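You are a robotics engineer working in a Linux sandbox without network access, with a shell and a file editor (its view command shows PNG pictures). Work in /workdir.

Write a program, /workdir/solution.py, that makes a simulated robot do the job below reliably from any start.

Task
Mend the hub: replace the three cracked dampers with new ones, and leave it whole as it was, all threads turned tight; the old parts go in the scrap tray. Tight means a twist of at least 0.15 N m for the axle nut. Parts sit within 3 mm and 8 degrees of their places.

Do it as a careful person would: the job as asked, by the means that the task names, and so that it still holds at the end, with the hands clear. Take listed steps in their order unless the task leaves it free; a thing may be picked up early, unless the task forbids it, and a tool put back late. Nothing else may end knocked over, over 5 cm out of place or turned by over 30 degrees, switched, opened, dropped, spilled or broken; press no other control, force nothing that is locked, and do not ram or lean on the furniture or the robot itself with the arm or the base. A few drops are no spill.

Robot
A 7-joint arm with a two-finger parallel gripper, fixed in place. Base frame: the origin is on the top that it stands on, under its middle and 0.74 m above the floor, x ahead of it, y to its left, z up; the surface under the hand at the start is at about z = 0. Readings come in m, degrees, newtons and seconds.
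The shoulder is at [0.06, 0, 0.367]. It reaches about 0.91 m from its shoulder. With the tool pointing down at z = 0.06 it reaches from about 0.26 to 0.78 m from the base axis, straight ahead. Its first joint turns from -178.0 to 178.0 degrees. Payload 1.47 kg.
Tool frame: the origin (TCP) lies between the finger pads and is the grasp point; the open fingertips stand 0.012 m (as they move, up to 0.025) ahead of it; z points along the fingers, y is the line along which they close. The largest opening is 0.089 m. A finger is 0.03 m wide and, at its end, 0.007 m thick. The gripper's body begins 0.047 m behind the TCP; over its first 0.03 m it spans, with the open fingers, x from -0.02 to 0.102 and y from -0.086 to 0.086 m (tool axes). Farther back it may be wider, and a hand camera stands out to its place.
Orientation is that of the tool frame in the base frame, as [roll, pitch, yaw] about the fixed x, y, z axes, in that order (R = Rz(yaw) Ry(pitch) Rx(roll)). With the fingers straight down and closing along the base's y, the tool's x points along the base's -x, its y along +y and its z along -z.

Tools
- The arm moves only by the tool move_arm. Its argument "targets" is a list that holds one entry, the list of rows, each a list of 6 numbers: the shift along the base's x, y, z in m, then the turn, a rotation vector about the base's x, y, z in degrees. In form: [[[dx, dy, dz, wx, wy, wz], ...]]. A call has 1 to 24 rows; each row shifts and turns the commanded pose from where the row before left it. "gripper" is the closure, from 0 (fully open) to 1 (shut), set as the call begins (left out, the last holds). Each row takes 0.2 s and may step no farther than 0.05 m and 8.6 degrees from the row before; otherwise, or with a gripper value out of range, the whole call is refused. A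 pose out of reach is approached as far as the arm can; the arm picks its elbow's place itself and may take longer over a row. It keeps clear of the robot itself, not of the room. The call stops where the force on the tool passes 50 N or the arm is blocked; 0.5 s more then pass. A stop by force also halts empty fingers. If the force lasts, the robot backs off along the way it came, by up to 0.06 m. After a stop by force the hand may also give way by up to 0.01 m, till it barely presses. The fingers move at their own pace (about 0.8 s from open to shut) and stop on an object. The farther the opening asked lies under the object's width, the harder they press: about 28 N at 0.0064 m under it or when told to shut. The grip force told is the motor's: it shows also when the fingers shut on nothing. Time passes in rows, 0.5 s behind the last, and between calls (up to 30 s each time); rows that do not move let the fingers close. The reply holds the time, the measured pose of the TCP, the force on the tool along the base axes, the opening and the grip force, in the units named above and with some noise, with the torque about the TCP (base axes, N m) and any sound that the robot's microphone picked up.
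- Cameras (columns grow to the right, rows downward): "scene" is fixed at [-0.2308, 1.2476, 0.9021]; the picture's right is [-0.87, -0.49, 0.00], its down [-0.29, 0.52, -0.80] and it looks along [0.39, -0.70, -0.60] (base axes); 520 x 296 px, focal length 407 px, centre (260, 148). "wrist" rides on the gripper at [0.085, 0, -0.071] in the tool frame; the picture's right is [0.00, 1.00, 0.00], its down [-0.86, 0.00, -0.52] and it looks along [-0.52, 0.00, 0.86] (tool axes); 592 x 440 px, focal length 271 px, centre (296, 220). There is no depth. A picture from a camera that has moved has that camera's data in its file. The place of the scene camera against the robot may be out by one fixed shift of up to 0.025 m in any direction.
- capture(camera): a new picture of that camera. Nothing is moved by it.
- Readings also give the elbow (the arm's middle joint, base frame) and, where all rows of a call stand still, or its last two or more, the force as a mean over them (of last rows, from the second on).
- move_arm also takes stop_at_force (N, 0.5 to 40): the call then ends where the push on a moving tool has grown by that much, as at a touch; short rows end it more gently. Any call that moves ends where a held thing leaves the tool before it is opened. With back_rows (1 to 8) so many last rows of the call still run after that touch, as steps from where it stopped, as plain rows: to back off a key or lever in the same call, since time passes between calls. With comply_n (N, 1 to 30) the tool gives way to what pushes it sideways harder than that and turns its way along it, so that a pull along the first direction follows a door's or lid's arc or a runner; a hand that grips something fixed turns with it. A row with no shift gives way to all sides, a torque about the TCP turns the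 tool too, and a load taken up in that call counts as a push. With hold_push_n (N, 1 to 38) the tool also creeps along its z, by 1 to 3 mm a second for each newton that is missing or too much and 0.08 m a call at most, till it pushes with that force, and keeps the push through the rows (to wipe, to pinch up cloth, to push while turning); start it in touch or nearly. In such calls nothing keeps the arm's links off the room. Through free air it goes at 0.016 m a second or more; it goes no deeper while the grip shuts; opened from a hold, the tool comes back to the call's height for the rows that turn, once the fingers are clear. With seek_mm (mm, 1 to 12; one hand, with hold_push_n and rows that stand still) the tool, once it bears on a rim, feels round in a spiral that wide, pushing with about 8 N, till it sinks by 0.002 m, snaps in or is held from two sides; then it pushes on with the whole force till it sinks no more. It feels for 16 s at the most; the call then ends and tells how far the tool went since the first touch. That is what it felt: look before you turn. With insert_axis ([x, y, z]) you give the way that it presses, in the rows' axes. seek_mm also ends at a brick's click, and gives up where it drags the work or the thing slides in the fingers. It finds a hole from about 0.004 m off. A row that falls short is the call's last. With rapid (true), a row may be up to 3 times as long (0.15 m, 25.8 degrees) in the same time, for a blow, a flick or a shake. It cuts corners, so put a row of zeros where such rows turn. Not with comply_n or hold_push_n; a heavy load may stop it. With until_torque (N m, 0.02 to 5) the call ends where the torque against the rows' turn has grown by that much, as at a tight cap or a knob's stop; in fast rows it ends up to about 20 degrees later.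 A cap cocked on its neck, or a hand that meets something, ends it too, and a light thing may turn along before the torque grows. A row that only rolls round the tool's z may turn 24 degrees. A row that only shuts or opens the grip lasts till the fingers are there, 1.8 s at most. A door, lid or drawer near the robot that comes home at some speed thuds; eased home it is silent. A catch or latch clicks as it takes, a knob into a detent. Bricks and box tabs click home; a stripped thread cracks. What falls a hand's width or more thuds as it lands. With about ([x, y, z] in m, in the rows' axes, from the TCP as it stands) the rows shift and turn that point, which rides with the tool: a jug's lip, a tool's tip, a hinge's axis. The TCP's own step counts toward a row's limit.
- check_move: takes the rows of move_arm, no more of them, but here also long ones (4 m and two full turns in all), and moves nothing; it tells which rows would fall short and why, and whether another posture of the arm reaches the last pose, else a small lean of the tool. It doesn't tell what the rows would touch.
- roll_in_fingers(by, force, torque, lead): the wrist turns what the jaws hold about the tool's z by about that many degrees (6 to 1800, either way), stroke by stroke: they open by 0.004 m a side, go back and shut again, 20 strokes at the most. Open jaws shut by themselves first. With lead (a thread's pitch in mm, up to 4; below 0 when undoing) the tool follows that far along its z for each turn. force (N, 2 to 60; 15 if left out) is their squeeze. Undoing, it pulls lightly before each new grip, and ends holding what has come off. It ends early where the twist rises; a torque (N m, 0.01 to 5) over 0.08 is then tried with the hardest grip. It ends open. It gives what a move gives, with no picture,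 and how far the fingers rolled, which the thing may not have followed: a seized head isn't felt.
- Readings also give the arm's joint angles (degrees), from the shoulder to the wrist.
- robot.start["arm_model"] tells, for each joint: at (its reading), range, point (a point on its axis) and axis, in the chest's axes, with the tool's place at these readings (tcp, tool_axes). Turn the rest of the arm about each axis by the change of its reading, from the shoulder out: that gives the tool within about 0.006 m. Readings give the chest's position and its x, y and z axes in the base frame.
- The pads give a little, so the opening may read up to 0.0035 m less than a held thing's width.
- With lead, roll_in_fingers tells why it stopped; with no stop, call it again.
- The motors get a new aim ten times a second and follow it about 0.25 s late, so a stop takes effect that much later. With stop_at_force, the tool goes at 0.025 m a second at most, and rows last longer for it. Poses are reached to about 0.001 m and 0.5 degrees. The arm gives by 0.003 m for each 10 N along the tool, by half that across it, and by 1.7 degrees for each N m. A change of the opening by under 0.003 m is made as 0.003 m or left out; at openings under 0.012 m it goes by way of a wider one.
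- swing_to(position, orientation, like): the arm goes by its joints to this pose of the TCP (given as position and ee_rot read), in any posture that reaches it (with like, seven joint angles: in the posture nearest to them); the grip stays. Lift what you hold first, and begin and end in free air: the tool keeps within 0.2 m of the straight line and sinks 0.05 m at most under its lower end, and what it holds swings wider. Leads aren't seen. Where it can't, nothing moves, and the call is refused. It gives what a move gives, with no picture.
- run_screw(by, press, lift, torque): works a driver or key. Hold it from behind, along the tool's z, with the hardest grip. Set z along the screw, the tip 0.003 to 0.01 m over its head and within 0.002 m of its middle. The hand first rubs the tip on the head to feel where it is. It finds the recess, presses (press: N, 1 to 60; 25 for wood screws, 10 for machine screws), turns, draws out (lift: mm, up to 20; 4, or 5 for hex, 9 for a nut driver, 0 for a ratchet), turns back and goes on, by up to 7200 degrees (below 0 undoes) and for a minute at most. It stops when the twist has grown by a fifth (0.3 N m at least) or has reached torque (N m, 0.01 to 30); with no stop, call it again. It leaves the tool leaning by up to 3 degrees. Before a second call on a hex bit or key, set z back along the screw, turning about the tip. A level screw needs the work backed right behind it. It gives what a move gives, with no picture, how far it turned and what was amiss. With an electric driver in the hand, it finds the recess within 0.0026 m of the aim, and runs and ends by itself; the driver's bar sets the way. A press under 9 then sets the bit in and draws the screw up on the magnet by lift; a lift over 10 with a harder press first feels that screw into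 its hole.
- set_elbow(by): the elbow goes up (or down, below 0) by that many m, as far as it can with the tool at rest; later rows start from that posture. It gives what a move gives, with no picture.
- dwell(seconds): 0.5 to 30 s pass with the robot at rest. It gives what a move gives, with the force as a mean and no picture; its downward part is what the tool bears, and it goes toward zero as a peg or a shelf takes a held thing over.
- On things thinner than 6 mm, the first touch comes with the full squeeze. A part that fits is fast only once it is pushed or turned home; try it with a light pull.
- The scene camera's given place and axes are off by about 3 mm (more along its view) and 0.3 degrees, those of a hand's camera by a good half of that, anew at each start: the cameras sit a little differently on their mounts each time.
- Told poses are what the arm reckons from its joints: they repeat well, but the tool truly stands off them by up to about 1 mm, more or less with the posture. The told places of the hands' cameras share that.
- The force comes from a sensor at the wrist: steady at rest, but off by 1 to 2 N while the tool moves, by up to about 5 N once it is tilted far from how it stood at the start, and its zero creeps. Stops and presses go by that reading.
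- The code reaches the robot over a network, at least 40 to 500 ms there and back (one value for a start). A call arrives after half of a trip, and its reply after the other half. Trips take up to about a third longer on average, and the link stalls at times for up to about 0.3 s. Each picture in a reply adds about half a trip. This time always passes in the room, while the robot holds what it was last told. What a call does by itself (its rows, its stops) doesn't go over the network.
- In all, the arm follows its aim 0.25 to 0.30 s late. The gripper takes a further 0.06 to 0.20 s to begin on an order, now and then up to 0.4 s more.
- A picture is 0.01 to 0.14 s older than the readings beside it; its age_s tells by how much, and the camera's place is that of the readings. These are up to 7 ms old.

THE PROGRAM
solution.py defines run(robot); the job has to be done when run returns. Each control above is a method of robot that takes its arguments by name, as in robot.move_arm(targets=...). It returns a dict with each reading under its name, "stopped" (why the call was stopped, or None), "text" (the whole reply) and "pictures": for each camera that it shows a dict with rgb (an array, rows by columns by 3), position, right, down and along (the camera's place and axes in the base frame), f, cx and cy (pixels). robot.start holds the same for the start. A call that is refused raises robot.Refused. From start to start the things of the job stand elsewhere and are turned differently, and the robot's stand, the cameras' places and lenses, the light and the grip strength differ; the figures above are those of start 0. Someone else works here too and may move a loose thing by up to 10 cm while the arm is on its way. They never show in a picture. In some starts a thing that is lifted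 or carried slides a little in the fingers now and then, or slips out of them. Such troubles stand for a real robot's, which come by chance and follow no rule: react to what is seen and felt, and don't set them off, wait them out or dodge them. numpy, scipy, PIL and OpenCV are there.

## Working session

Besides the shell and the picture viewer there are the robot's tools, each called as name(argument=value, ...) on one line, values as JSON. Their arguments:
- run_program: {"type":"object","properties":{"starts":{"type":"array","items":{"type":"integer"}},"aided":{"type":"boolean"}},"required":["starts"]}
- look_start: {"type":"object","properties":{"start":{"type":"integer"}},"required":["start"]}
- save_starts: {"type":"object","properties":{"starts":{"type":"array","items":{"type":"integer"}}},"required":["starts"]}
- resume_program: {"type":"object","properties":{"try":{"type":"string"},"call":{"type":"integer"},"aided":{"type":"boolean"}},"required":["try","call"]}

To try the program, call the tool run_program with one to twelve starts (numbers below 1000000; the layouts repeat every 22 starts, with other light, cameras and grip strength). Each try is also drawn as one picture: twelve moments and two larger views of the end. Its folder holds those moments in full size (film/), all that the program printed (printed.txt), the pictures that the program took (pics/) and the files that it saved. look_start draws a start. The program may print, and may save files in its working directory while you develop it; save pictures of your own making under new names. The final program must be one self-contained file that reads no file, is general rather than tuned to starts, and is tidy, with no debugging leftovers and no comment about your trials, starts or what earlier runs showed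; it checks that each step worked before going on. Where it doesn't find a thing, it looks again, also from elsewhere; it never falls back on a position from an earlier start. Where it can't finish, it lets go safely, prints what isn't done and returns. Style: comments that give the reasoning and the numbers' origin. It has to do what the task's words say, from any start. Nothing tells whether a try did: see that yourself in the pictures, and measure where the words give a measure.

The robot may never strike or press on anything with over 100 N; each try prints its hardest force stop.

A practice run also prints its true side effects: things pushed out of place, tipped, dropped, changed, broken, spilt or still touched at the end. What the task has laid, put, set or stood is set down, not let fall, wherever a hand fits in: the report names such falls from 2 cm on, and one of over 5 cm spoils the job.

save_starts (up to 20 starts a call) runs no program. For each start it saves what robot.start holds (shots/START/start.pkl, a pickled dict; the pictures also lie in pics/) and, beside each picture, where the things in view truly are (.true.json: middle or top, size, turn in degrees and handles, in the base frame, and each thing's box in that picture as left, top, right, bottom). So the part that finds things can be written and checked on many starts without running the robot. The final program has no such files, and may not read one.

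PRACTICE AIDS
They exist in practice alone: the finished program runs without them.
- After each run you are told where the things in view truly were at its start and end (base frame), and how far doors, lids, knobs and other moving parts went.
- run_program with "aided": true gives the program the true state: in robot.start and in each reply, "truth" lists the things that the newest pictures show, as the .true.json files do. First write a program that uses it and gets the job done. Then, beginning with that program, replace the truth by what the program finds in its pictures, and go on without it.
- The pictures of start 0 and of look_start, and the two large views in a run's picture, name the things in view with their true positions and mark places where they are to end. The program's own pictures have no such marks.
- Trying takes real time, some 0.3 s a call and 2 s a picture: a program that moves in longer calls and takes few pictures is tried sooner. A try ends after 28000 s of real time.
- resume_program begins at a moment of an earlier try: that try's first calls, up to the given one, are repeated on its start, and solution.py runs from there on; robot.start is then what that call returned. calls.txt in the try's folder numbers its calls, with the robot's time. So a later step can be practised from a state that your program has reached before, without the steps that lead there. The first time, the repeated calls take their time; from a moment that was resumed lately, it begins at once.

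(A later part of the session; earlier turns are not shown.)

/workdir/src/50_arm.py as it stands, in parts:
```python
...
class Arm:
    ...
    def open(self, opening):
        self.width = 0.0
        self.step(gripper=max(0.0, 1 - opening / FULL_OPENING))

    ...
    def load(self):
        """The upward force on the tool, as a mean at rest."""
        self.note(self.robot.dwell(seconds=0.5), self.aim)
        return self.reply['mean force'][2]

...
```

run_program(starts=[40,41,24,30], aided=true)

```text
start 40: the program ran to its end; ended at 776 s after 378 calls; force stops 0; side effects: none; picture: runs/025_start40/film.png
truly, at the start (base frame, m): rear hub middle [0.462, 0.233, 0.066], turned -126.0 degrees; rear sprocket middle [0.462, 0.233, 0.077], turned -36.0 degrees; spacer collar middle [0.462, 0.233, 0.106], turned -126.0 degrees; new damper middle [0.771, 0.343, 0.019], turned 19.0 degrees; new damper middle [0.586, 0.409, 0.021], turned -68.0 degrees; new damper middle [0.596, 0.28, 0.021], turned 98.0 degrees; axle nut middle [0.462, 0.233, 0.12], turned -126.0 degrees; hub scrap top [0.322, 0.068, 0.004], turned -132.0 degrees; leaflet middle [0.648, 0.038, 0.133], turned -136.0 degrees; scrap tray middle [0.322, 0.068, 0.018], turned -132.0 degrees
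truly, at the end (base frame, m): rear hub middle [0.462, 0.233, 0.066], turned -126.0 degrees; rear sprocket middle [0.462, 0.233, 0.077], turned -37.0 degrees; spacer collar middle [0.462, 0.233, 0.106], turned -121.0 degrees; axle nut middle [0.462, 0.233, 0.12], turned 66.0 degrees; cracked damper middle [0.314, 0.061, 0.016], turned 13.0 degrees; cracked damper middle [0.284, 0.027, 0.016], turned 22.0 degrees; cracked damper middle [0.364, 0.116, 0.016], turned 36.0 degrees; hub scrap top [0.322, 0.068, 0.004], turned -132.0 degrees; leaflet middle [0.648, 0.038, 0.133], turned -136.0 degrees; scrap tray middle [0.322, 0.068, 0.018], turned -132.0 degrees; parts board middle [0.631, 0.369, 0.005], turned -135.0 degrees
MENDED

start 41: the program ran to its end; ended at 490 s after 244 calls; force stops 0; side effects: none; picture: runs/025_start41/film.png
truly, at the start (base frame, m): rear hub middle [0.22, 0.49, 0.066], turned -120.0 degrees; rear sprocket middle [0.22, 0.49, 0.077], turned -30.0 degrees; spacer collar middle [0.22, 0.49, 0.106], turned -120.0 degrees; new damper middle [0.427, 0.59, 0.021], turned 10.0 degrees; new damper middle [0.573, 0.562, 0.019], turned 6.0 degrees; new damper middle [0.475, 0.544, 0.021], turned 108.0 degrees; axle nut middle [0.22, 0.49, 0.12], turned -120.0 degrees; hub scrap top [0.11, 0.307, 0.004], turned -130.0 degrees; leaflet middle [0.466, 0.279, 0.133], turned -133.0 degrees
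truly, at the end (base frame, m): rear hub middle [0.22, 0.49, 0.066], turned -120.0 degrees; rear sprocket middle [-0.079, 0.385, 0.021], turned 9.0 degrees; spacer collar middle [0.295, 0.355, 0.008], turned -138.0 degrees; new damper middle [0.427, 0.59, 0.021], turned 10.0 degrees; new damper middle [0.573, 0.562, 0.019], turned 6.0 degrees; new damper middle [0.475, 0.544, 0.021], turned 108.0 degrees; axle nut middle [0.07, 0.535, 0.007], turned 29.0 degrees; cracked damper middle [0.15, 0.353, 0.016], turned 61.0 degrees; cracked damper middle [0.151, 0.663, 0.014], turned -133.0 degrees; cracked damper middle [0.188, 0.471, 0.058], turned -150.0 degrees; hub scrap top [0.11, 0.307, 0.004], turned -130.0 degrees; parts board middle [0.428, 0.583, 0.005], turned -135.0 degrees; scrap tray middle [0.11, 0.307, 0.018], turned -130.0 degrees
STOPPED at step 10 put a cracked damper in the tray : the tray has been moved
384s #178 set_down: the tray has been moved; 391s #183 set_down: the tray has been moved; 398s #188 set_down: the tray has been moved; 405s #193 set_down: the tray has been moved; 412s #198 set_down: the tray has been moved; 418s #203 set_down: the tray has been moved; 432s #210 set_down: the part slipped; 441s #216 set_down: something is in the way of the cracked damper; 451s #222 set_down: something is in the way of the cracked damper; 461s #228 set_down: something is in the way of the cracked damper; 472s #234 set_down: something is in the way of the cracked damper; 482s #240 set_down: something is in the way of the cracked damper

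start 24: the program ran to its end; ended at 804 s after 463 calls; force stops 0; side effects: none; picture: runs/025_start24/film.png
truly, at the start (base frame, m): rear hub middle [0.508, 0.149, 0.066], turned -133.0 degrees; rear sprocket middle [0.508, 0.149, 0.077], turned -43.0 degrees; spacer collar middle [0.508, 0.149, 0.106], turned -133.0 degrees; new damper middle [0.651, 0.229, 0.021], turned -66.0 degrees; new damper middle [0.701, 0.184, 0.021], turned -57.0 degrees; new damper middle [0.844, 0.262, 0.014], turned -141.0 degrees; axle nut middle [0.508, 0.149, 0.12], turned -133.0 degrees; hub scrap top [0.361, 0.001, 0.004], turned -137.0 degrees; scrap tray middle [0.361, 0.001, 0.018], turned -137.0 degrees; leaflet middle [0.704, -0.038, 0.133], turned -138.0 degrees
truly, at the end (base frame, m): rear hub middle [0.508, 0.149, 0.066], turned -133.0 degrees; rear sprocket middle [0.508, 0.149, 0.077], turned -43.0 degrees; spacer collar middle [0.507, 0.15, 0.106], turned -131.0 degrees; axle nut middle [0.508, 0.149, 0.12], turned 54.0 degrees; cracked damper middle [0.354, -0.01, 0.016], turned -2.0 degrees; cracked damper middle [0.321, -0.04, 0.016], turned 21.0 degrees; cracked damper middle [0.409, 0.041, 0.016], turned 36.0 degrees; hub scrap top [0.361, 0.001, 0.004], turned -137.0 degrees; leaflet middle [0.704, -0.038, 0.133], turned -138.0 degrees; scrap tray middle [0.361, 0.001, 0.018], turned -137.0 degrees; parts board middle [0.689, 0.292, 0.005], turned -130.0 degrees
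MENDED
363s #204 travel: the part slipped; 546s #317 travel: the part slipped

start 30: the program ran to its end; ended at 388 s after 210 calls; force stops 0; side effects: none; picture: runs/025_start30/film.png
truly, at the start (base frame, m): rear hub middle [0.266, 0.447, 0.066], turned -95.0 degrees; rear sprocket middle [0.266, 0.447, 0.077], turned -5.0 degrees; spacer collar middle [0.266, 0.447, 0.106], turned -95.0 degrees; new damper middle [0.368, 0.718, 0.014], turned 112.0 degrees; new damper middle [0.213, 0.721, 0.021], turned -83.0 degrees; new damper middle [0.264, 0.655, 0.021], turned -33.0 degrees; axle nut middle [0.266, 0.447, 0.12], turned -95.0 degrees; hub scrap top [0.218, 0.26, 0.004], turned -89.0 degrees
truly, at the end (base frame, m): rear hub middle [0.266, 0.447, 0.066], turned -95.0 degrees; rear sprocket middle [-0.02, 0.641, 0.021], turned 20.0 degrees; spacer collar middle [0.07, 0.325, 0.008], turned -76.0 degrees; new damper middle [0.368, 0.718, 0.014], turned 112.0 degrees; new damper middle [0.213, 0.721, 0.021], turned -83.0 degrees; new damper middle [0.264, 0.655, 0.021], turned -33.0 degrees; axle nut middle [0.115, 0.475, 0.007], turned 23.0 degrees; cracked damper middle [0.214, 0.323, 0.016], turned 80.0 degrees; cracked damper middle [-0.05, 0.46, 0.012], turned 104.0 degrees; cracked damper middle [0.245, 0.416, 0.058], turned -125.0 degrees; hub scrap top [0.218, 0.26, 0.004], turned -89.0 degrees; scrap tray middle [0.218, 0.26, 0.018], turned -89.0 degrees; parts board middle [0.233, 0.649, 0.005], turned -88.0 degrees
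STOPPED at step 10 put a cracked damper in the tray : the tray has been moved
334s #174 set_down: the tray has been moved; 340s #179 set_down: the tray has been moved; 347s #184 set_down: the tray has been moved; 353s #189 set_down: the tray has been moved; 360s #194 set_down: the tray has been moved; 368s #199 set_down: the tray has been moved
```

```bash
cd /workdir && grep -n "STEP 9" -A200 runs/025_start41/log.txt | cut -c1-210 | grep -v "^.*travel$" | head -150; grep find_tray runs/025_start*/log.txt
```

```text
277: 328.4  148  #### STEP 9 put a cracked damper in the tray
278- 328.4  148  scrap cracked damper
279- 328.4  148    pinch cracked damper
280- 328.4  148      choose_grasp cracked damper 0
281- 328.4  148        = (7.5 0.0 38.0 | y-0.0 t180.0) w 0.053
283- 334.2  149        . swing_to dq=0 q=[68, 20, -1, 119, 1, 41, 96] -> [258.8 467.5 170.4] e [ 0.3 -0.2  0.4] F [0.1, 0.4, -0.3] Mz 0.0 w 0.0567 ff 0.0 
284- 335.3  150        . move_arm d=1x [  0.   0. -26.] [0. 0. 0.] -> [258.7 468.1 144.4] e [0.2 0.4 0.4] F [0.1, 0.7, -0.1] Mz 0.0 w 0.0567 ff 0.1 
285- 336.7  151      . move_arm gripper=0.22 d=1x [0. 0. 0.] [0. 0. 0.] -> [258.4 467.5 143.8] e [-0.1 -0.2 -0.2] F [0.25, 0.48, -0.26] Mz 0.0 w 0.0688 ff 0.0 
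286- 338.6  152      . move_arm stop_at_force=4.0 d=5x [  0.   0. -25.] [0. 0. 0.] -> [258.3 467.9 119.3] e [-0.2  0.2  0.3] F [0.0, 0.5, 0.2] Mz 0.0 w 0.0688 ff 0.1 
287- 341.6  153      . move_arm stop_at_force=4.0 d=9x [  0.   0. -35.] [0. 0. 0.] -> [258.4 467.8  84.1] e [-0.1  0.1  0.1] F [0.2, 0.8, 0.1] Mz 0.0 w 0.0688 ff 0.0 
288- 343.7  154      . move_arm gripper=1.0 d=1x [0. 0. 0.] [0. 0. 0.] -> [258.4 467.7  84.6] e [-0.1  0.   0.6] F [0.21, 0.85, 0.44] Mz 0.01 w 0.0521 ff 27.7 
289- 343.7  154    lift cracked damper 0.081
290- 345.2  155      . move_arm d=3x [ 0.  0. 35.] [0. 0. 0.] -> [258.4 468.  119.2] e [-0.1  0.3  0.2] F [0.1, 0.3, -0.4] Mz -0.01 w 0.0521 ff 28.0 
291- 345.2  156      capture
292- 345.2  156      measure_grip
293- 345.2  156          best_fit (251.9 471.4 80.1 | y-29.8 t1.3) rating 0.64
294- 345.2  156        = (-7.74 0.05 38.69 | [ 0.1 -0.9  0. ]) rate 0.63 TRUTH d=[0.2 0.3 0. ] yaw -30.0 tilt 0
295- 345.2  156    set_down
297- 347.9  157        . move_arm d=2x [ 0.  0. 71.] [0. 0. 0.] -> [258.2 467.2 189.4] e [-0.3 -0.5 -0.6] F [0.5, 0.4, -0.5] Mz -0.01 w 0.0521 ff 27.0 
298- 350.6  158        . swing_to dq=4 q=[71, -6, 5, 149, 0, 36, 15] -> [153.1 358.8 190.5] e [-0.3 -0.4  0.5] F [0.2, 0.6, -0.5] Mz 0.0 w 0.0521 ff 27.6 
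299- 352.2  159        . move_arm d=3x [  0.    0.  -87.2] [0. 0. 0.] -> [153.1 359.3 102.5] e [-0.3  0.1 -0.3] F [0.3, 0.5, -0.4] Mz 0.01 w 0.0521 ff 28.1 
300- 352.2  160      capture
301- 352.2  160      measure_grip
302- 352.2  160          best_fit (150.2 352.8 64.3 | y60.4 t0.1) rating 0.58
303- 352.2  160        = (-7.76 -0.07 38.67 | [ 0.1 -1.  -0. ]) rate 0.58 TRUTH d=[ 0.2 -0.2  0.1] yaw 60.0 tilt 1
304- 352.2  160      find_tray (113.8 310.8 0.0 | y47.3 t0.0) score 1.07
305- 356.3  161      . move_arm stop_at_force=4.0 d=10x [  0.   0. -48.] [0. 0. 0.] -> [153.6 359.1  54.7] e [ 0.2 -0.1 -0.1] F [0.3, 0.9, -1.0] Mz 0.0 w 0.0521 ff 27.5 
306- 358.8  162      . move_arm stop_at_force=4.0 d=12x [  0.   0. -24.] [0. 0. 0.] -> [153.5 359.4  42.9] e [0.1 0.2 0. ] F [0.4, 0.7, 0.2] Mz -0.01 w 0.0521 ff 27.5 stopped in row 8: TOUCH as was asked; the c
307- 358.8  162      held_bottom
308- 358.8  162        = 4.1
309- 358.8  162      let_go
310- 360.3  163        . move_arm gripper=0.23 d=1x [0. 0. 0.] [0. 0. 0.] -> [153.5 359.3  42.9] e [0.1 0.1 0. ] F [0.54, 0.59, 0.04] Mz 0.0 w 0.0676 ff 0.1 
311- 362.0  164        . move_arm d=4x [-0.5 -0.8 60. ] [0. 0. 0.] -> [153.1 358.  102.9] e [ 0.2 -0.4  0. ] F [0.4, 0.5, -0.2] Mz -0.01 w 0.0676 ff 0.0 
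312- 362.0  164      confirm cracked damper
313- 362.0  165        capture
314- 362.0  165          best_fit (150.1 353.1 4.0 | y60.8 t0.0) rating 0.49
315- 362.0  165        =  (150.1 353.1 4.0 | y60.8 t0.0) TRUTH d=[ 0.1  0.1 -0.1] yaw 61.0 tilt 0
316- 362.0  165  #### STEP 10 put a cracked damper in the tray
317- 362.0  165  scrap cracked damper
318- 362.0  165    pinch cracked damper
319- 362.0  165      choose_grasp cracked damper 0
320- 362.0  165        = (7.5 0.0 38.0 | y0.0 t180.0) w 0.053
322- 364.7  166        . move_arm d=2x [ 0.   0.  67.1] [0. 0. 0.] -> [152.5 358.6 170.2] e [-0.4  0.2  0.2] F [0.1, 0.9, -0.2] Mz 0.0 w 0.0676 ff 0.0 
323- 366.7  167        . swing_to dq=0 q=[73, 28, 0, 106, 0, 46, -17] -> [220.6 533.9 169.9] e [ 0.5  0.  -0.1] F [0.1, 0.5, -0.4] Mz -0.01 w 0.0676 ff 0.0 
324- 368.0  168        . move_arm d=1x [  0.   0. -26.] [0. 0. 0.] -> [220.1 534.  144.1] e [0.  0.1 0.1] F [0.0, 0.4, -0.3] Mz 0.0 w 0.0676 ff 0.0 
325- 369.2  169      . move_arm gripper=0.22 d=1x [0. 0. 0.] [0. 0. 0.] -> [220.2 534.  144.2] e [0.1 0.1 0.2] F [0.12, 0.39, -0.25] Mz 0.0 w 0.0676 ff 0.0 
326- 371.1  170      . move_arm stop_at_force=4.0 d=5x [  0.   0. -25.] [0. 0. 0.] -> [220.3 534.3 119.3] e [0.2 0.4 0.3] F [0.3, 0.6, 0.0] Mz 0.0 w 0.0676 ff 0.0 
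327- 373.9  171      . move_arm stop_at_force=4.0 d=9x [  0.   0. -35.] [0. 0. 0.] -> [220.  534.3  84.1] e [-0.1  0.4  0.1] F [0.1, 0.6, -0.1] Mz 0.0 w 0.0676 ff 0.0 
328- 376.0  172      . move_arm gripper=1.0 d=1x [0. 0. 0.] [0. 0. 0.] -> [220.1 534.3  84.8] e [0.  0.4 0.8] F [0.3, 0.62, 0.39] Mz 0.0 w 0.0521 ff 26.9 
329- 376.0  172    lift cracked damper 0.081
330- 377.6  173      . move_arm d=3x [ 0.  0. 35.] [0. 0. 0.] -> [219.6 533.4 118.9] e [-0.5 -0.5 -0.1] F [0.5, 0.4, -0.6] Mz 0.0 w 0.0521 ff 26.8 
331- 377.6  174      capture
332- 377.6  174      measure_grip
333- 377.6  174          best_fit (220.0 526.7 80.9 | y90.6 t1.2) rating 0.63
334- 377.6  174        = (-7.28 0.22 38.81 | [-0.3 -0.5 -0.3]) rate 0.62 TRUTH d=[-0.1  0.6 -0.5] yaw 90.0 tilt 0
335- 377.6  174    set_down
337- 380.3  175        . move_arm d=2x [ 0.  0. 71.] [0. 0. 0.] -> [220.5 533.4 189.8] e [ 0.4 -0.5 -0.2] F [0.2, 0.3, -0.6] Mz 0.01 w 0.0521 ff 28.0 
338- 382.6  176        . swing_to dq=0 q=[89, -24, 1, 166, 1, 38, 14] -> [ 60.4 279.3 190.3] e [-0.3  0.3  0.3] F [0.2, 0.6, 0.3] Mz 0.0 w 0.0521 ff 27.3 
339- 384.2  177        . move_arm d=3x [  0.    0.  -87.1] [0. 0. 0.] -> [ 60.9 278.4 103.2] e [ 0.2 -0.6  0.3] F [0.3, 0.5, -0.2] Mz 0.01 w 0.0521 ff 27.5 
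340- 384.2  178      capture
341- 384.2  178      measure_grip
342- 384.2  178          best_fit (59.1 272.0 64.6 | y75.6 t0.4) rating 0.69
343- 384.2  178        = (-7.25 0.30 38.69 | [-0.4 -0.3 -0.2]) rate 0.69 TRUTH d=[ 0.  -0.1  0.4] yaw 75.0 tilt 0
344- 384.2  178      find_tray (99.3 293.3 0.0 | y52.6 t0.0) score 0.95
345- 384.2  178      MISHAP the tray has been moved
346- 384.2  178  recover
347- 386.5  179    . move_arm gripper=1.0 d=1x [0. 0. 0.] [0. 0. 0.] -> [ 60.9 278.8 103.2] e [ 0.2 -0.2  0.3] F [0.28, 0.65, -0.11] Mz 0.01 w 0.0521 ff 28.2 
348- 386.5  179  scrap cracked damper
349- 386.5  179    set_down
351- 388.2  180        . move_arm d=3x [ 0.   0.  87.1] [0. 0. 0.] -> [ 60.6 278.9 190. ] e [-0.1 -0.1  0. ] F [0.3, 0.7, -0.3] Mz 0.0 w 0.0521 ff 27.6 
352- 389.6  181        . swing_to dq=0 q=[88, -28, -1, 168, 0, 39, 0] -> [ 72.2 265.2 190.6] e [-0.   0.6  0.6] F [0.4, 0.6, -0.4] Mz 0.01 w 0.0521 ff 27.7 
353- 391.1  182        . move_arm d=3x [  0.    0.  -87.3] [0. 0. 0.] -> [ 72.4 264.4 102.5] e [ 0.2 -0.2 -0.2] F [0.3, 0.3, -0.5] Mz 0.01 w 0.0521 ff 27.2 
354- 391.1  183      capture
355- 391.1  183      measure_grip
356- 391.1  183          best_fit (72.2 258.5 63.9 | y87.7 t2.2) rating 0.64
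357- 391.1  183        = (-6.19 0.12 38.73 | [-0.4  1.1 -0.5]) rate 0.63 TRUTH d=[ 0.2  0.1 -0.1] yaw 87.0 tilt 4
358- 391.1  183      find_tray (109.8 305.3 0.0 | y47.3 t0.0) score 0.94
359- 391.1  183      MISHAP the tray has been moved
360- 391.1  183  recover
361- 393.5  184    . move_arm gripper=1.0 d=1x [0. 0. 0.] [0. 0. 0.] -> [ 72.4 264.6 102.7] e [0.2 0.  0. ] F [0.14, 0.5, -0.5] Mz 0.01 w 0.0521 ff 27.1 
362- 393.5  184  scrap cracked damper
363- 393.5  184    set_down
365- 395.2  185        . move_arm d=3x [ 0.   0.  87.3] [0. 0. 0.] -> [ 72.4 264.5 189.8] e [ 0.2 -0.1 -0.2] F [0.4, 1.0, -0.3] Mz 0.0 w 0.0521 ff 27.6 
366- 396.6  186        . swing_to dq=2 q=[88, -23, 2, 164, 2, 40, 12] -> [ 56.6 281.7 190.2] e [0.4 0.2 0.2] F [0.0, 0.1, -0.3] Mz -0.01 w 0.0521 ff 27.2 
367- 398.1  187        . move_arm d=3x [  0.    0.  -87.4] [0. 0. 0.] -> [ 56.2 281.3 103. ] e [ 0.  -0.2  0.4] F [-0.1, 0.2, -0.3] Mz -0.01 w 0.0521 ff 27.0 
368- 398.1  188      capture
369- 398.1  188      measure_grip
370- 398.1  188          best_fit (54.9 274.4 64.1 | y76.5 t1.3) rating 0.68
371- 398.1  188        = (-5.99 0.29 38.68 | [-0.4  2.  -0.2]) rate 0.68 TRUTH d=[ 0.8  0.2 -0.1] yaw 76.0 tilt 2
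372- 398.1  188      find_tray (97.8 291.8 0.0 | y54.9 t0.0) score 0.97
373- 398.1  188      MISHAP the tray has been moved
374- 398.1  188  recover
375- 400.5  189    . move_arm gripper=1.0 d=1x [0. 0. 0.] [0. 0. 0.] -> [ 56.2 281.3 102.9] e [ 0.  -0.2  0.3] F [0.2, 0.34, -0.42] Mz 0.0 w 0.0521 ff 27.9 
376- 400.5  189  scrap cracked damper
377- 400.5  189    set_down
379- 402.0  190        . move_arm d=2x [ 0.   0.  67.4] [0. 0. 0.] -> [ 56.1 280.9 170.4] e [-0.1 -0.6  0.4] F [0.5, 0.5, -0.4] Mz -0.01 w 0.0521 ff 27.7 
380- 403.4  191        . swing_to dq=2 q=[89, -22, -2, 168, -1, 36, 0] -> [ 72.3 262.3 170. ] e [0.1 0.  0. ] F [0.4, 0.6, -0.1] Mz -0.01 w 0.0521 ff 27.3 
381- 405.0  192        . move_arm d=3x [  0.    0.  -67.6] [0. 0. 0.] -> [ 72.4 262.  102.4] e [ 0.2 -0.3 -0. ] F [0.5, 0.2, -0.2] Mz 0.0 w 0.0521 ff 27.8 
382- 405.0  193      capture
383- 405.0  193      measure_grip
384- 405.0  193          best_fit (72.1 254.4 64.4 | y88.2 t0.3) rating 0.65
385- 405.0  193        = (-5.98 0.16 38.68 | [-0.5  2.  -0.6]) rate 0.64 TRUTH d=[0.1 0.5 0.2] yaw 87.0 tilt 1
386- 405.0  193      find_tray (96.3 290.3 0.0 | y49.2 t0.0) score 0.91
387- 405.0  193      MISHAP the tray has been moved
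388- 405.0  193  recover
389- 407.3  194    . move_arm gripper=1.0 d=1x [0. 0. 0.] [0. 0. 0.] -> [ 72.4 262.1 102.5] e [ 0.2 -0.2  0.1] F [0.45, 0.4, -0.24] Mz 0.0 w 0.0521 ff 27.8 
390- 407.3  194  scrap cracked damper
391- 407.3  194    set_down
393- 408.8  195        . move_arm d=2x [ 0.   0.  67.6] [0. 0. 0.] -> [ 72.3 262.8 170.6] e [0.1 0.5 0.6] F [0.2, 0.2, 0.1] Mz 0.0 w 0.0521 ff 27.5 
394- 410.0  196        . swing_to dq=0 q=[89, -22, -1, 168, 0, 36, -1] -> [ 67.5 263.6 169.9] e [ 0.3  0.1 -0.1] F [0.7, 0.5, -0.5] Mz 0.0 w 0.0521 ff 27.4 
395- 411.5  197        . move_arm d=3x [  0.    0.  -67.6] [0. 0. 0.] -> [ 67.7 263.  102.6] e [ 0.5 -0.5  0.2] F [0.5, 0.3, -0.2] Mz -0.01 w 0.0521 ff 26.6 
396- 411.5  198      capture
397- 411.5  198      measure_grip
398- 411.5  198          best_fit (67.5 255.8 64.6 | y88.8 t0.4) rating 0.67
399- 411.5  198        = (-5.91 0.18 38.67 | [-0.6  2.1 -0.3]) rate 0.67 TRUTH d=[0.5 0.7 0.4] yaw 88.0 tilt 1
400- 411.5  198      find_tray (97.8 290.3 0.0 | y56.3 t0.0) score 0.93
401- 411.5  198      MISHAP the tray has been moved
402- 411.5  198  recover
403- 414.0  199    . move_arm gripper=1.0 d=1x [0. 0. 0.] [0. 0. 0.] -> [ 67.8 263.3 102.7] e [ 0.6 -0.2  0.3] F [0.44, 0.74, -0.16] Mz 0.0 w 0.0521 ff 28.1 
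404- 414.0  199  scrap cracked damper
405- 414.0  199    set_down
407- 415.5  200        . move_arm d=2x [ 0.   0.  67.6] [0. 0. 0.] -> [ 67.7 263.6 170.5] e [0.5 0.1 0.5] F [0.5, 0.5, -0.7] Mz -0.02 w 0.0521 ff 27.4 
408- 416.7  201        . swing_to dq=0 q=[87, -23, 0, 168, 1, 37, -1] -> [ 73.2 260.1 169.9] e [-0.2 -0.1 -0.1] F [0.6, 0.1, -0.4] Mz -0.01 w 0.0521 ff 26.9 
409- 418.2  202        . move_arm d=3x [  0.    0.  -67.6] [0. 0. 0.] -> [ 74.1 259.6 102.6] e [ 0.7 -0.6  0.2] F [0.2, 0.2, -0.2] Mz 0.0 w 0.0521 ff 27.2 
410- 418.2  203      capture
411- 418.2  203      measure_grip
412- 418.2  203          best_fit (73.3 252.2 64.5 | y87.6 t0.1) rating 0.67
413- 418.2  203        = (-5.84 0.23 38.66 | [-0.6  2.2 -0.5]) rate 0.67 TRUTH d=[0.3 0.1 0.3] yaw 87.0 tilt 1
414- 418.2  203      find_tray (96.3 288.8 0.0 | y49.2 t0.0) score 0.91
415- 418.2  203      MISHAP the tray has been moved
416- 418.2  203  recover
417- 420.6  204    . move_arm gripper=1.0 d=1x [0. 0. 0.] [0. 0. 0.] -> [ 74.  259.8 102.9] e [ 0.6 -0.4  0.5] F [0.22, 0.3, -0.31] Mz -0.01 w 0.0521 ff 27.3 
418- 420.6  204  set_down
420- 422.2  205      . move_arm d=2x [ 0.   0.  67.6] [0. 0. 0.] -> [ 73.5 259.8 170.5] e [ 0.1 -0.4  0.5] F [0.3, 0.2, -0.3] Mz -0.01 w 0.0521 ff 27.3 
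421- 425.2  206      . swing_to dq=0 q=[81, 48, 0, 72, 0, 62, 0] -> [161.5 647.5 169.7] e [ 0.2  0.3 -0.3] F [0.6, 0.5, -0.6] Mz 0.0 w 0.0521 ff 27.3 
422- 426.9  207      . move_arm d=3x [  0.    0.  -71.6] [0. 0. 0.] -> [161.1 646.7  98.1] e [-0.2 -0.5 -0.3] F [0.1, 0.4, -0.6] Mz 0.01 w 0.0521 ff 27.3 
423- 426.9  208    capture
424- 426.9  208    measure_grip
425- 426.9  208        best_fit (160.7 639.5 60.4 | y81.6 t0.8) rating 0.61
426- 426.9  208      = (-5.98 0.34 38.81 | [-0.7  2.4 -0.4]) rate 0.61 TRUTH d=[0.6 0.5 0.4] yaw 81.0 tilt 1
427- 431.1  209    . move_arm stop_at_force=4.0 d=10x [  0.   0. -48.] [0. 0. 0.] -> [161.3 647.2  50.9] e [-0.  -0.   0.5] F [0.2, 0.1, -0.3] Mz 0.0 w 0.0496 ff 1.3 
428- 431.9  210    . move_arm stop_at_force=4.0 d=13x [  0.   0. -24.] [0. 0. 0.] -> [161.9 647.9  51.4] e [0.6 0.7 0. ] F [0.9, -0.8, 1.9] Mz -0.03 w 0.0251 ff 27.7 stopped in row 1: the held thing left the to
429- 431.9  210    MISHAP the part slipped
430- 431.9  210  recover
431- 433.0  211    . move_arm gripper=1.0 d=1x [0. 0. 0.] [0. 0. 0.] -> [162.  648.   51.8] e [0.7 0.8 0.4] F [0.82, -0.26, 0.89] Mz -0.01 w 0.0245 ff 27.8 
432- 433.0  211  set_down
434- 434.5  212      . move_arm d=2x [ 0.   0.  53.6] [0. 0. 0.] -> [161.7 647.5 104.4] e [ 0.4  0.3 -0.6] F [0.3, 0.5, -0.7] Mz 0.0 w 0.0239 ff 28.2 
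435- 435.7  213      . swing_to dq=1 q=[80, 54, 1, 73, 0, 56, 0] -> [160.8 647.  108.8] e [-0.5 -0.5  0.3] F [0.3, 0.0, -0.4] Mz -0.01 w 0.0239 ff 27.8 
436- 436.8  214      . move_arm d=1x [  0.   0. -10.] [0. 0. 0.] -> [161.  648.   99.1] e [-0.3  0.5  0.6] F [0.2, 0.4, -0.4] Mz 0.0 w 0.0239 ff 27.6 
437- 436.8  215    capture
runs/025_start24/log.txt:  14.2   11    find_tray (364.3 0.2 0.0 | y42.7 t0.0) score 1.65
runs/025_start24/log.txt: 283.6  153      find_tray (358.3 0.2 0.0 | y44.0 t0.0) score 1.06
runs/025_start24/log.txt: 312.4  171      find_tray (361.3 4.7 0.0 | y42.7 t0.0) score 1.20
runs/025_start24/log.txt: 338.6  189      find_tray (364.3 0.2 0.0 | y43.7 t0.0) score 1.50
runs/025_start30/log.txt:  16.1   13    find_tray (215.8 262.2 0.0 | y91.5 t0.0) score 1.57
runs/025_start30/log.txt: 305.4  156      find_tray (217.3 263.7 0.0 | y90.5 t0.0) score 1.17
runs/025_start30/log.txt: 333.8  174      find_tray (215.8 220.2 0.0 | y90.0 t0.0) score 1.00
runs/025_start30/log.txt: 340.4  179      find_tray (218.8 262.2 0.0 | y92.8 t0.0) score 0.96
runs/025_start30/log.txt: 346.9  184      find_tray (217.3 241.7 0.0 | y86.4 t0.0) score 0.98
runs/025_start30/log.txt: 353.0  189      find_tray (217.3 205.7 0.0 | y86.8 t0.0) score 0.96
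runs/025_start30/log.txt: 360.4  194      find_tray (220.3 260.2 0.0 | y91.8 t0.0) score 0.90
runs/025_start30/log.txt: 367.8  199      find_tray (215.8 223.2 0.0 | y89.2 t0.0) score 0.98
runs/025_start40/log.txt:  17.1   11    find_tray (322.9 70.4 0.0 | y47.8 t0.0) score 1.51
runs/025_start40/log.txt: 316.6  147      find_tray (320.4 69.4 0.0 | y45.0 t0.0) score 1.04
runs/025_start40/log.txt: 350.6  165      find_tray (322.9 70.4 0.0 | y47.7 t0.0) score 1.16
runs/025_start40/log.txt: 382.1  183      find_tray (319.9 67.4 0.0 | y47.3 t0.0) score 1.56
runs/025_start41/log.txt:  16.9   11    find_tray (112.3 306.3 0.0 | y51.0 t0.0) score 1.55
runs/025_start41/log.txt: 352.2  160      find_tray (113.8 310.8 0.0 | y47.3 t0.0) score 1.07
runs/025_start41/log.txt: 384.2  178      find_tray (99.3 293.3 0.0 | y52.6 t0.0) score 0.95
runs/025_start41/log.txt: 391.1  183      find_tray (109.8 305.3 0.0 | y47.3 t0.0) score 0.94
runs/025_start41/log.txt: 398.1  188      find_tray (97.8 291.8 0.0 | y54.9 t0.0) score 0.97
runs/025_start41/log.txt: 405.0  193      find_tray (96.3 290.3 0.0 | y49.2 t0.0) score 0.91
runs/025_start41/log.txt: 411.5  198      find_tray (97.8 290.3 0.0 | y56.3 t0.0) score 0.93
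runs/025_start41/log.txt: 418.2  203      find_tray (96.3 288.8 0.0 | y49.2 t0.0) score 0.91
```

```bash
cd /workdir && grep -n "MISHAP" -B8 -A32 runs/025_start24/log.txt | cut -c1-200 | grep -v "travel$"; grep -n "STEP\|choose_grasp" -A1 runs/025_start24/log.txt | grep "STEP\|= (" | cut -c1-120
```

```text
407- 359.4  202            best_fit (650.2 229.6 43.1 | y-66.2 t1.7) rating 0.90
408- 359.4  202          = (-8.72 -0.00 38.85 | [ 0.2 -1.2 -0. ]) rate 0.90 TRUTH d=[-0.6  0.2  0.1] yaw -66.0 tilt 0
409- 359.4  202      can_seat
410- 359.4  202        = True
411- 359.4  202    seat 0.06 0.049
413- 361.1  203        . move_arm d=1x [ 0.  0. 28.] [0. 0. 0.] -> [653.7 221.6 109.1] e [-0.2 -0.6 -0.9] F [-0.1, 0.0, -0.6] Mz 0.01 w 0.0521 ff 26.7 
414- 363.3  204        . swing_to dq=78 q=[22, 33, -1, 102, 2, 44, 23] -> [600.9 212.2 151.5] e [0. 0. 0.] F [0.2, -0.3, -0.1] Mz 0.01 w 0.0079 ff 2.1 stopped: the held thing left the tool; the comman
415: 363.3  204        MISHAP the part slipped
416- 363.3  204  recover
417- 364.1  205    . move_arm gripper=1.0 d=1x [0. 0. 0.] [0. 0. 0.] -> [600.5 211.8 150.4] e [-0.4 -0.4 -1.1] F [0.14, -0.29, 0.36] Mz 0.01 w 0.0 ff 17.7 
418- 365.3  206    . move_arm gripper=0.82 d=1x [0. 0. 0.] [0. 0. 0.] -> [600.5 211.8 150.3] e [-0.4 -0.4 -1.2] F [0.14, -0.27, 0.38] Mz 0.01 w 0.0158 ff 0.1 
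419- 366.3  207    . move_arm d=2x [-0.3 -0.5 30. ] [0. 0. 0.] -> [600.7 211.9 180.2] e [ 0.1  0.2 -1.3] F [-0.2, 0.0, -0.5] Mz 0.0 w 0.0158 ff 0.1 
420- 366.3  207  fit_part new damper
421- 366.3  207    find new damper
423- 368.4  208        . swing_to dq=0 q=[22, 29, 0, 92, 0, 59, 0] -> [614.7 221.5 239.9] e [ 0.3 -0.1 -0.6] F [0.0, 0.0, 0.3] Mz 0.01 w 0.0158 ff 0.1 
424- 368.4  209      capture
425- 368.4  209      examine new damper [0.644 0.138 0.012]
427- 370.9  210          . swing_to dq=0 q=[15, 38, 0, 98, 0, 45, 61] -> [630.8 152.1 129.1] e [-0.5  0.3 -0.5] F [-0.2, -0.3, 0.4] Mz 0.01 w 0.0158 ff 0.1 
428- 370.9  211        capture
430- 374.5  212          . swing_to dq=0 q=[12, 38, 0, 98, 0, 44, -61] -> [638.4 119.6 129.3] e [-0.5 -0.2 -0.3] F [-0.1, -0.1, 0.6] Mz 0.0 w 0.0158 ff 0.0 
431- 374.5  213        capture
432- 374.5  213          best_fit (648.1 149.7 12.8 | y81.4 t89.7) rating 0.85
433- 374.5  213        = True (648.2 149.7 14.0 | y81.3 t90.0) TRUTH d=[-0.  0.  0.] yaw 73.0 tilt 90
434- 374.5  213    take_for_seating new damper
435- 374.5  213      pinch new damper
436- 374.5  213        choose_grasp new damper 0
437- 374.5  213          = (21.4 0.0 2.7 | y180.0 t70.0) w 0.053
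439- 379.2  214          . swing_to dq=0 q=[23, 58, -4, 66, -10, 71, -39] -> [655.9 165.8  96.7] e [-0.2  0.1 -0.1] F [0.2, 0.8, 0.4] Mz 0.02 w 0.0158 ff 0.0 
440- 380.1  215          . move_arm d=1x [ 0.  0. -5.] [0. 0. 0.] -> [656.3 165.8  91.5] e [ 0.2  0.1 -0.3] F [-0.1, -0.2, 0.5] Mz 0.0 w 0.0158 ff 0.0 
441- 381.5  216        . move_arm gripper=0.22 d=1x [0. 0. 0.] [0. 0. 0.] -> [656.4 165.7  91.6] e [ 0.3  0.  -0.2] F [0.06, -0.13, 0.55] Mz -0.01 w 0.0683 ff 0.1 
442- 381.5  216        confirm new damper
443- 381.5  217          capture
444- 381.5  217            best_fit (648.6 149.6 14.0 | y81.4 t90.0) rating 0.82
445- 381.5  217          =  (648.6 149.6 14.0 | y81.4 t90.0) TRUTH d=[0.4 0.  0. ] yaw 73.0 tilt 90
446- 383.7  218        . move_arm stop_at_force=4.0 d=5x [ -3.4  -7.7 -23.5] [0.  0.  0.1] -> [652.6 157.4  67.9] e [-0.1 -0.6 -0.4] F [-0.5, -0.4, 0.1] Mz 0.02 w 0.0683 ff 0.0 
447- 386.1  219        . move_arm stop_at_force=4.0 d=9x [ -5.3 -10.7 -32.9] [0. 0. 0.] -> [647.5 146.4  35.4] e [ 0.1 -0.9 -0. ] F [0.1, -0.3, 0.8] Mz 0.01 w 0.0683 ff 0.0 
--
682- 542.4  315            best_fit (501.4 457.7 33.5 | y41.3 t0.6) rating 0.89
683- 542.4  315          = (-7.74 0.08 39.25 | [-0.1  0.1  0.2]) rate 0.86 TRUTH d=[-0.3 -0.  -1.2] yaw 41.0 tilt 180
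684- 542.4  315      can_seat
685- 542.4  315        = True
686- 542.4  315    seat 0.06 0.049
688- 544.6  316        . move_arm d=3x [  0.   0. 117.] [0. 0. 0.] -> [507.5 462.9 190.9] e [ 0.1 -0.1  0.9] F [-0.4, -0.4, 0.4] Mz 0.01 w 0.0521 ff 27.3 
689- 546.2  317        . swing_to dq=17 q=[24, 24, 0, 108, 0, 48, 38] -> [565.9 221.2 194.5] e [0. 0. 0.] F [1.4, -5.0, 0.8] Mz 0.04 w 0.0135 ff 2.3 heard: thud stopped: the held thing left the tool; 
690: 546.2  317        MISHAP the part slipped
691- 546.2  317  recover
692- 547.0  318    . move_arm gripper=1.0 d=1x [0. 0. 0.] [0. 0. 0.] -> [561.8 231.8 194.2] e [0. 0. 0.] F [-0.06, -0.55, 0.03] Mz 0.01 w 0.0 ff 18.5 
693- 548.2  319    . move_arm gripper=0.82 d=1x [0. 0. 0.] [0. 0. 0.] -> [561.8 231.9 194.1] e [ 0.   0.1 -0.1] F [0.22, -0.81, -0.03] Mz 0.01 w 0.0158 ff 0.1 
694- 549.3  320    . move_arm d=2x [-0.1 -0.2 30. ] [0. 0. 0.] -> [561.8 231.9 224. ] e [ 0.1  0.3 -0.2] F [0.3, -0.5, 0.0] Mz 0.01 w 0.0158 ff 0.2 
695- 549.3  320  fit_part new damper
696- 549.3  320    find new damper
698- 550.8  321        . swing_to dq=0 q=[25, 24, 0, 100, 0, 56, 0] -> [575.9 243.8 240.8] e [-0.  -0.1  0.3] F [-0.2, -0.2, 0.3] Mz 0.01 w 0.0158 ff 0.1 
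699- 550.8  322      capture
700- 550.8  322      examine new damper [0.6   0.271 0.021]
702- 553.5  323          . swing_to dq=0 q=[28, 37, 0, 97, 0, 46, 61] -> [584.2 281.3 138.2] e [-0.2  0.1 -0.2] F [-0.2, 0.0, -0.3] Mz 0.01 w 0.0158 ff 0.1 
703- 553.5  324        capture
705- 557.1  325          . swing_to dq=1 q=[24, 37, 1, 97, -1, 46, -61] -> [599.2 251.7 138.1] e [ 0.  -0.1 -0.3] F [-0.2, -0.3, 0.1] Mz 0.0 w 0.0158 ff 0.0 
706- 557.1  326        capture
707- 557.1  326          best_fit (600.4 270.3 8.4 | y97.8 t0.4) rating 0.81
708- 557.1  326        = True (600.5 270.4 9.0 | y97.7 t0.0) TRUTH d=[-0.5 -0.6 -0.1] yaw 98.0 tilt 0
709- 557.1  326    take_for_seating new damper
710- 557.1  326      pinch new damper
711- 557.1  326        choose_grasp new damper 0
712- 557.1  326          = (7.5 0.0 38.0 | y-0.0 t180.0) w 0.053
714- 559.4  327          . swing_to dq=0 q=[27, 43, 0, 93, 0, 44, -70] -> [599.8 277.6 107.2] e [ 0.3 -0.2  0.2] F [0.0, -0.1, -0.2] Mz 0.02 w 0.0158 ff 0.1 
715- 560.8  328        . move_arm gripper=0.22 d=1x [0. 0. 0.] [0. 0. 0.] -> [599.6 277.6 106.7] e [ 0.1 -0.2 -0.3] F [-0.2, -0.36, 0.11] Mz 0.01 w 0.0693 ff 0.0 
716- 560.8  328        confirm new damper
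717- 560.8  329          capture
718- 560.8  329            best_fit (600.5 270.4 9.0 | y98.0 t0.0) rating 0.78
719- 560.8  329          =  (600.5 270.4 9.0 | y98.0 t0.0) TRUTH d=[-0.5 -0.6 -0.1] yaw 98.0 tilt 0
720- 563.4  330        . move_arm stop_at_force=4.0 d=6x [ -0.1   0.  -25. ] [0.  0.  0.3] -> [599.4 278.   82.2] e [0.  0.2 0.2] F [0.1, -0.5, -0.3] Mz 0.01 w 0.0693 ff 0.0 
721- 565.8  331        . move_arm stop_at_force=4.0 d=9x [  0.   0. -35.] [0. 0. 0.] -> [599.4 277.7  46.9] e [ 0.  -0.1 -0.1] F [0.1, -0.7, -0.1] Mz 0.01 w 0.0693 ff 0.2 
722- 567.6  332        . move_arm gripper=1.0 d=1x [0. 0. 0.] [0. 0. 0.] -> [599.6 277.7  47.4] e [ 0.2 -0.1  0.4] F [-0.13, -0.69, 0.36] Mz 0.0 w 0.0521 ff 27.2 
1:   0.0    0  #### STEP 0 find the things
22:  14.2   11  #### STEP 1 measure the hub
40:  28.5   19  #### STEP 2 find a new damper
51:  37.5   23  #### STEP 3 find a new damper
62:  45.8   27  #### STEP 4 find a new damper
73:  54.3   31  #### STEP 5 take the axle nut off
77-  54.3   31        = (0.0 0.0 29.5 | y-120.0 t180.0) w 0.019
173: 173.5  101  #### STEP 6 take the spacer off
177- 173.5  101        = (8.0 0.0 26.8 | y-0.0 t180.0) w 0.022
211: 229.7  118  #### STEP 7 take the sprocket off
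215- 229.7  118        = (0.0 0.0 51.6 | y-0.0 t180.0) w 0.042
250: 259.4  136  #### STEP 8 find the pockets
269: 268.5  142  #### STEP 9 put a cracked damper in the tray
273- 268.5  142        = (7.5 -0.0 38.0 | y-0.0 t180.0) w 0.053
307: 292.0  158  #### STEP 10 put a cracked damper in the tray
311- 292.0  158        = (7.5 0.0 38.0 | y-0.0 t180.0) w 0.053
347: 320.4  176  #### STEP 11 put a cracked damper in the tray
351- 320.4  176        = (7.5 0.0 38.0 | y0.0 t180.0) w 0.053
387: 347.3  194  #### STEP 12 fit a new damper
392- 347.3  194          = (7.5 0.0 38.0 | y0.0 t180.0) w 0.053
437- 374.5  213          = (21.4 0.0 2.7 | y180.0 t70.0) w 0.053
479- 404.8  231          = (7.5 -0.0 38.0 | y0.0 t180.0) w 0.053
525: 434.2  250  #### STEP 13 fit a new damper
530- 434.2  250          = (7.5 0.0 38.0 | y-0.0 t180.0) w 0.053
574: 463.2  267  #### STEP 14 fit a new damper
579- 463.2  267          = (-24.1 -9.8 12.0 | y130.0 t90.0) w 0.024
622- 496.0  286          = (-12.5 0.0 8.5 | y0.0 t80.0) w 0.053
665- 527.1  305          = (7.5 -0.0 38.0 | y-0.0 t180.0) w 0.053
712- 557.1  326          = (7.5 0.0 38.0 | y-0.0 t180.0) w 0.053
756: 582.5  343  #### STEP 15 put the sprocket back
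761- 582.5  343          = (-0.0 -0.0 51.6 | y0.0 t180.0) w 0.042
808: 618.9  363  #### STEP 16 put the spacer back
813- 618.9  363          = (-0.0 0.0 27.8 | y-0.0 t180.0) w 0.022
867: 653.7  386  #### STEP 17 screw the axle nut on tight
872- 653.7  386          = (-0.0 0.0 29.5 | y-120.0 t180.0) w 0.019
924- 688.6  407        = (0.0 0.0 29.5 | y60.0 t180.0) w 0.019
979: 793.9  458  #### STEP 18 check the work
```

View /workdir/runs/025_start24/film.png

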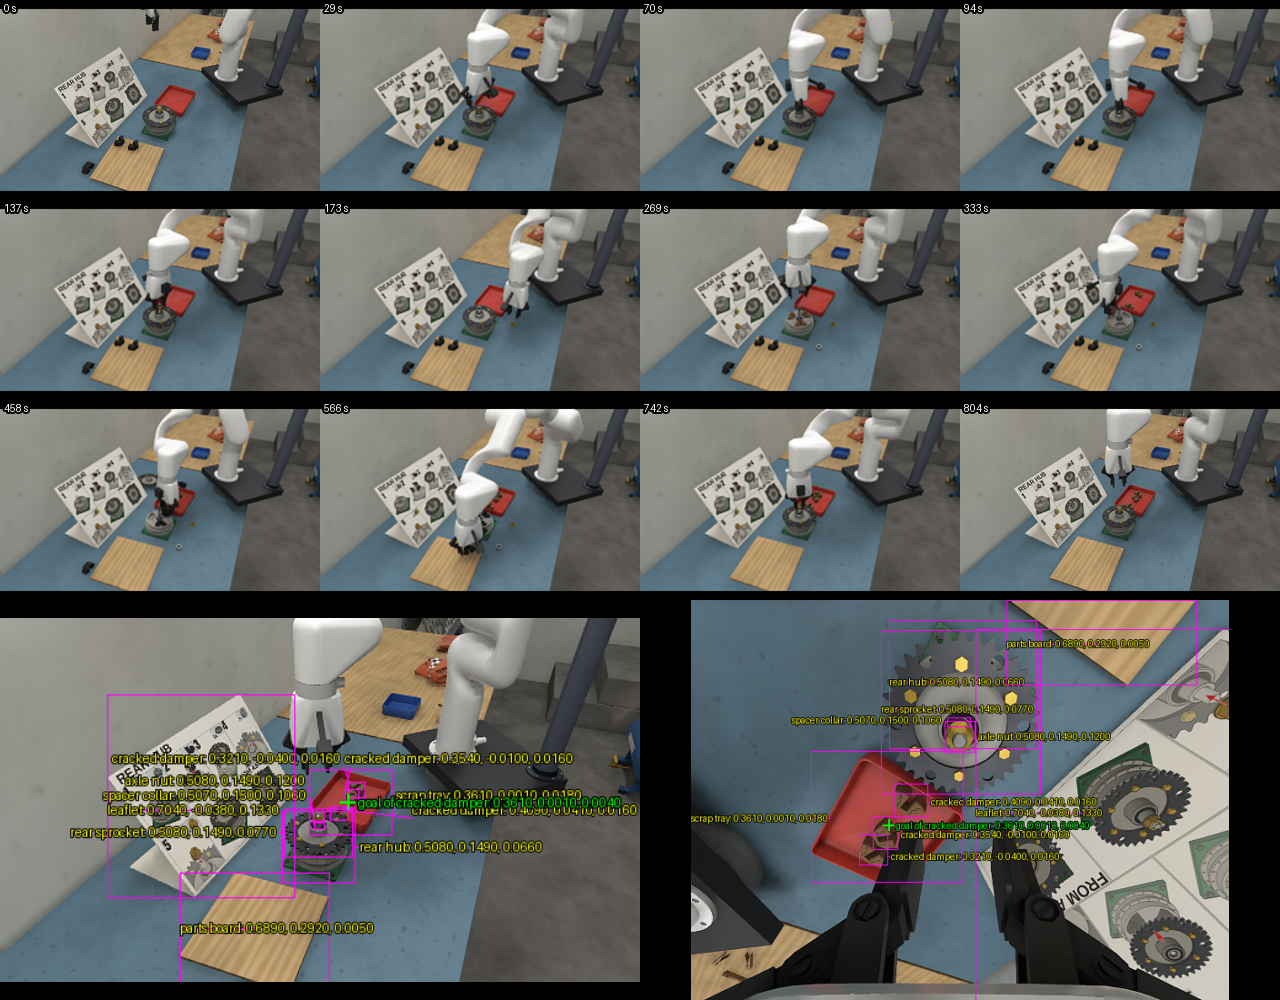

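```bash
cd /workdir && cat > tmp/moved.py <<'EOF'
import glob,pickle,sys,numpy as np,os
for run in sorted(sum([glob.glob('/workdir/runs/%s*'%a) for a in sys.argv[1:]],[])):
    last={}; out=[]
    for f in sorted(glob.glob(run+'/v*.pkl')):
        d=pickle.load(open(f,'rb'))
        for t in d['truth'] or []:
            if t['name'] in ('rear hub','scrap tray','leaflet','parts board') and 'centre' in t:
                c=np.array(t['centre'])
                if t['name'] in last and np.linalg.norm(c-last[t['name']])>0.0015: out.append((d['n'],t['name'],((c-last[t['name']])*1000).round()))
                last[t['name']]=c
    print(os.path.basename(run),out)
EOF
python3 tmp/moved.py 021 025; python3 -c "
import pickle
d=pickle.load(open('/workdir/runs/025_start24/v0005.pkl','rb'))
for t in d['truth']: print(t)
"; grep -h "not where it was" -B6 -A22 runs/021_start*/log.txt | cut -c1-170
```

```text
021_start7 []
021_start9 []
025_start24 []
025_start30 []
025_start40 []
025_start41 []
{'name': 'rear hub', 'centre': [0.508, 0.149, 0.066], 'size': [0.13, 0.13, 0.131], 'yaw': -133.0, 'tilt': 0, 'foot_top_z': [0.0, 0.131]}
{'name': 'rear sprocket', 'centre': [0.508, 0.149, 0.077], 'size': [0.149, 0.147, 0.042], 'yaw': -43.0, 'tilt': 0, 'foot_top_z': [0.056, 0.098]}
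{'name': 'spacer collar', 'centre': [0.508, 0.149, 0.106], 'size': [0.022, 0.022, 0.016], 'yaw': -133.0, 'tilt': 0, 'foot_top_z': [0.098, 0.114]}
{'name': 'new damper', 'centre': [0.651, 0.229, 0.021], 'size': [0.028, 0.054, 0.024], 'yaw': -66.0, 'tilt': 0, 'foot_top_z': [0.009, 0.033]}
{'name': 'new damper', 'centre': [0.701, 0.184, 0.021], 'size': [0.028, 0.054, 0.024], 'yaw': -57.0, 'tilt': 0, 'foot_top_z': [0.009, 0.033]}
{'name': 'new damper', 'centre': [0.844, 0.262, 0.014], 'size': [0.028, 0.054, 0.024], 'yaw': -141.0, 'tilt': 90, 'foot_top_z': [0.0, 0.028]}
{'name': 'axle nut', 'centre': [0.508, 0.149, 0.12], 'size': [0.025, 0.025, 0.013], 'yaw': -133.0, 'tilt': 0, 'foot_top_z': [0.114, 0.127]}
{'name': 'hub scrap', 'top': [0.361, 0.001, 0.004], 'size': [0.194, 0.154], 'yaw': -137.0}
 342.9  212          . swing_to dq=0 q=[-31, 47, 0, 85, 0, 48, -12] -> [ 604.9 -324.3  109.5] e [-1.4 -1.2 -0.5] F [-0.3, -0.3, -0.1] Mz 0.0 w 0.0677 ff 0.0 
 344.5  213          . move_arm d=1x [ 0.  0. -3.] [0. 0. 0.] -> [ 606.  -322.6  107. ] e [-0.3  0.5 -0. ] F [-0.1, 0.0, 0.0] Mz 0.0 w 0.0677 ff 0.1 
 345.3  214        . move_arm gripper=0.22 d=1x [0. 0. 0.] [0. 0. 0.] -> [ 605.9 -322.8  107.2] e [-0.4  0.3  0.2] F [-0.24, -0.06, 0.03] Mz 0.0 w 0.0677 ff 0.0 
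 345.3  214        confirm new damper
 345.3  215          capture
 345.3  215            best_fit (609.7 -319.6 9.0 | y-18.2 t0.0) rating 0.00
 345.3  215          MISHAP the new damper is not where it was
 345.3  215  recover
 347.2  216    . move_arm gripper=0.06 d=1x [0. 0. 0.] [0. 0. 0.] -> [ 605.9 -322.8  107.2] e [-0.4  0.3  0.2] F [-0.26, -0.02, 0.0] Mz 0.0 w 0.0836 ff 0.0 
 348.2  217    . move_arm d=2x [-0. -0. 30.] [0. 0. 0.] -> [ 605.9 -323.4  137.4] e [-0.4 -0.3  0.4] F [-0.4, -0.2, -0.2] Mz -0.01 w 0.0836 ff 0.1 
 348.2  217  fit_part new damper
 348.2  217    find new damper
 348.2  217      travel
 349.4  218        . swing_to dq=2 q=[-29, 41, -3, 73, 2, 66, -1] -> [ 619.1 -333.3  240.1] e [-0.6 -0.4 -0.4] F [-0.3, -0.1, -0.2] Mz 0.0 w 0.0836 ff 0.0 
 349.4  219      capture
 349.4  219      examine new damper [ 0.533 -0.301  0.019]
 349.4  219        travel
 351.9  220          . swing_to dq=1 q=[-29, 30, -2, 109, 1, 40, 61] -> [ 532.8 -281.4  136. ] e [-0.7  0.3 -0.7] F [-0.3, -0.3, 0.1] Mz 0.0 w 0.0836 ff 0.0 
 351.9  221        capture
 351.9  221        travel
 355.6  222          . swing_to dq=0 q=[-34, 30, 0, 109, 0, 40, -62] -> [ 515.8 -309.8  136.6] e [-0.  -0.3 -0.1] F [-0.4, 0.0, 0.0] Mz 0.0 w 0.0836 ff 0.0 
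 355.6  223        capture
 355.6  223          best_fit (533.5 -301.4 8.6 | y-8.2 t0.0) rating 0.86
 355.6  223        = True (533.5 -301.4 9.0 | y-8.3 t0.0) TRUTH d=[-0.5 -0.4 -0.1] yaw -8.0 tilt 0
 355.6  223    take_for_seating new damper
 355.6  223      pinch new damper
 355.6  223        choose_grasp new damper 0
 355.6  223          = (7.5 0.0 38.0 | y-0.0 t180.0) w 0.053
 355.6  223        travel
```

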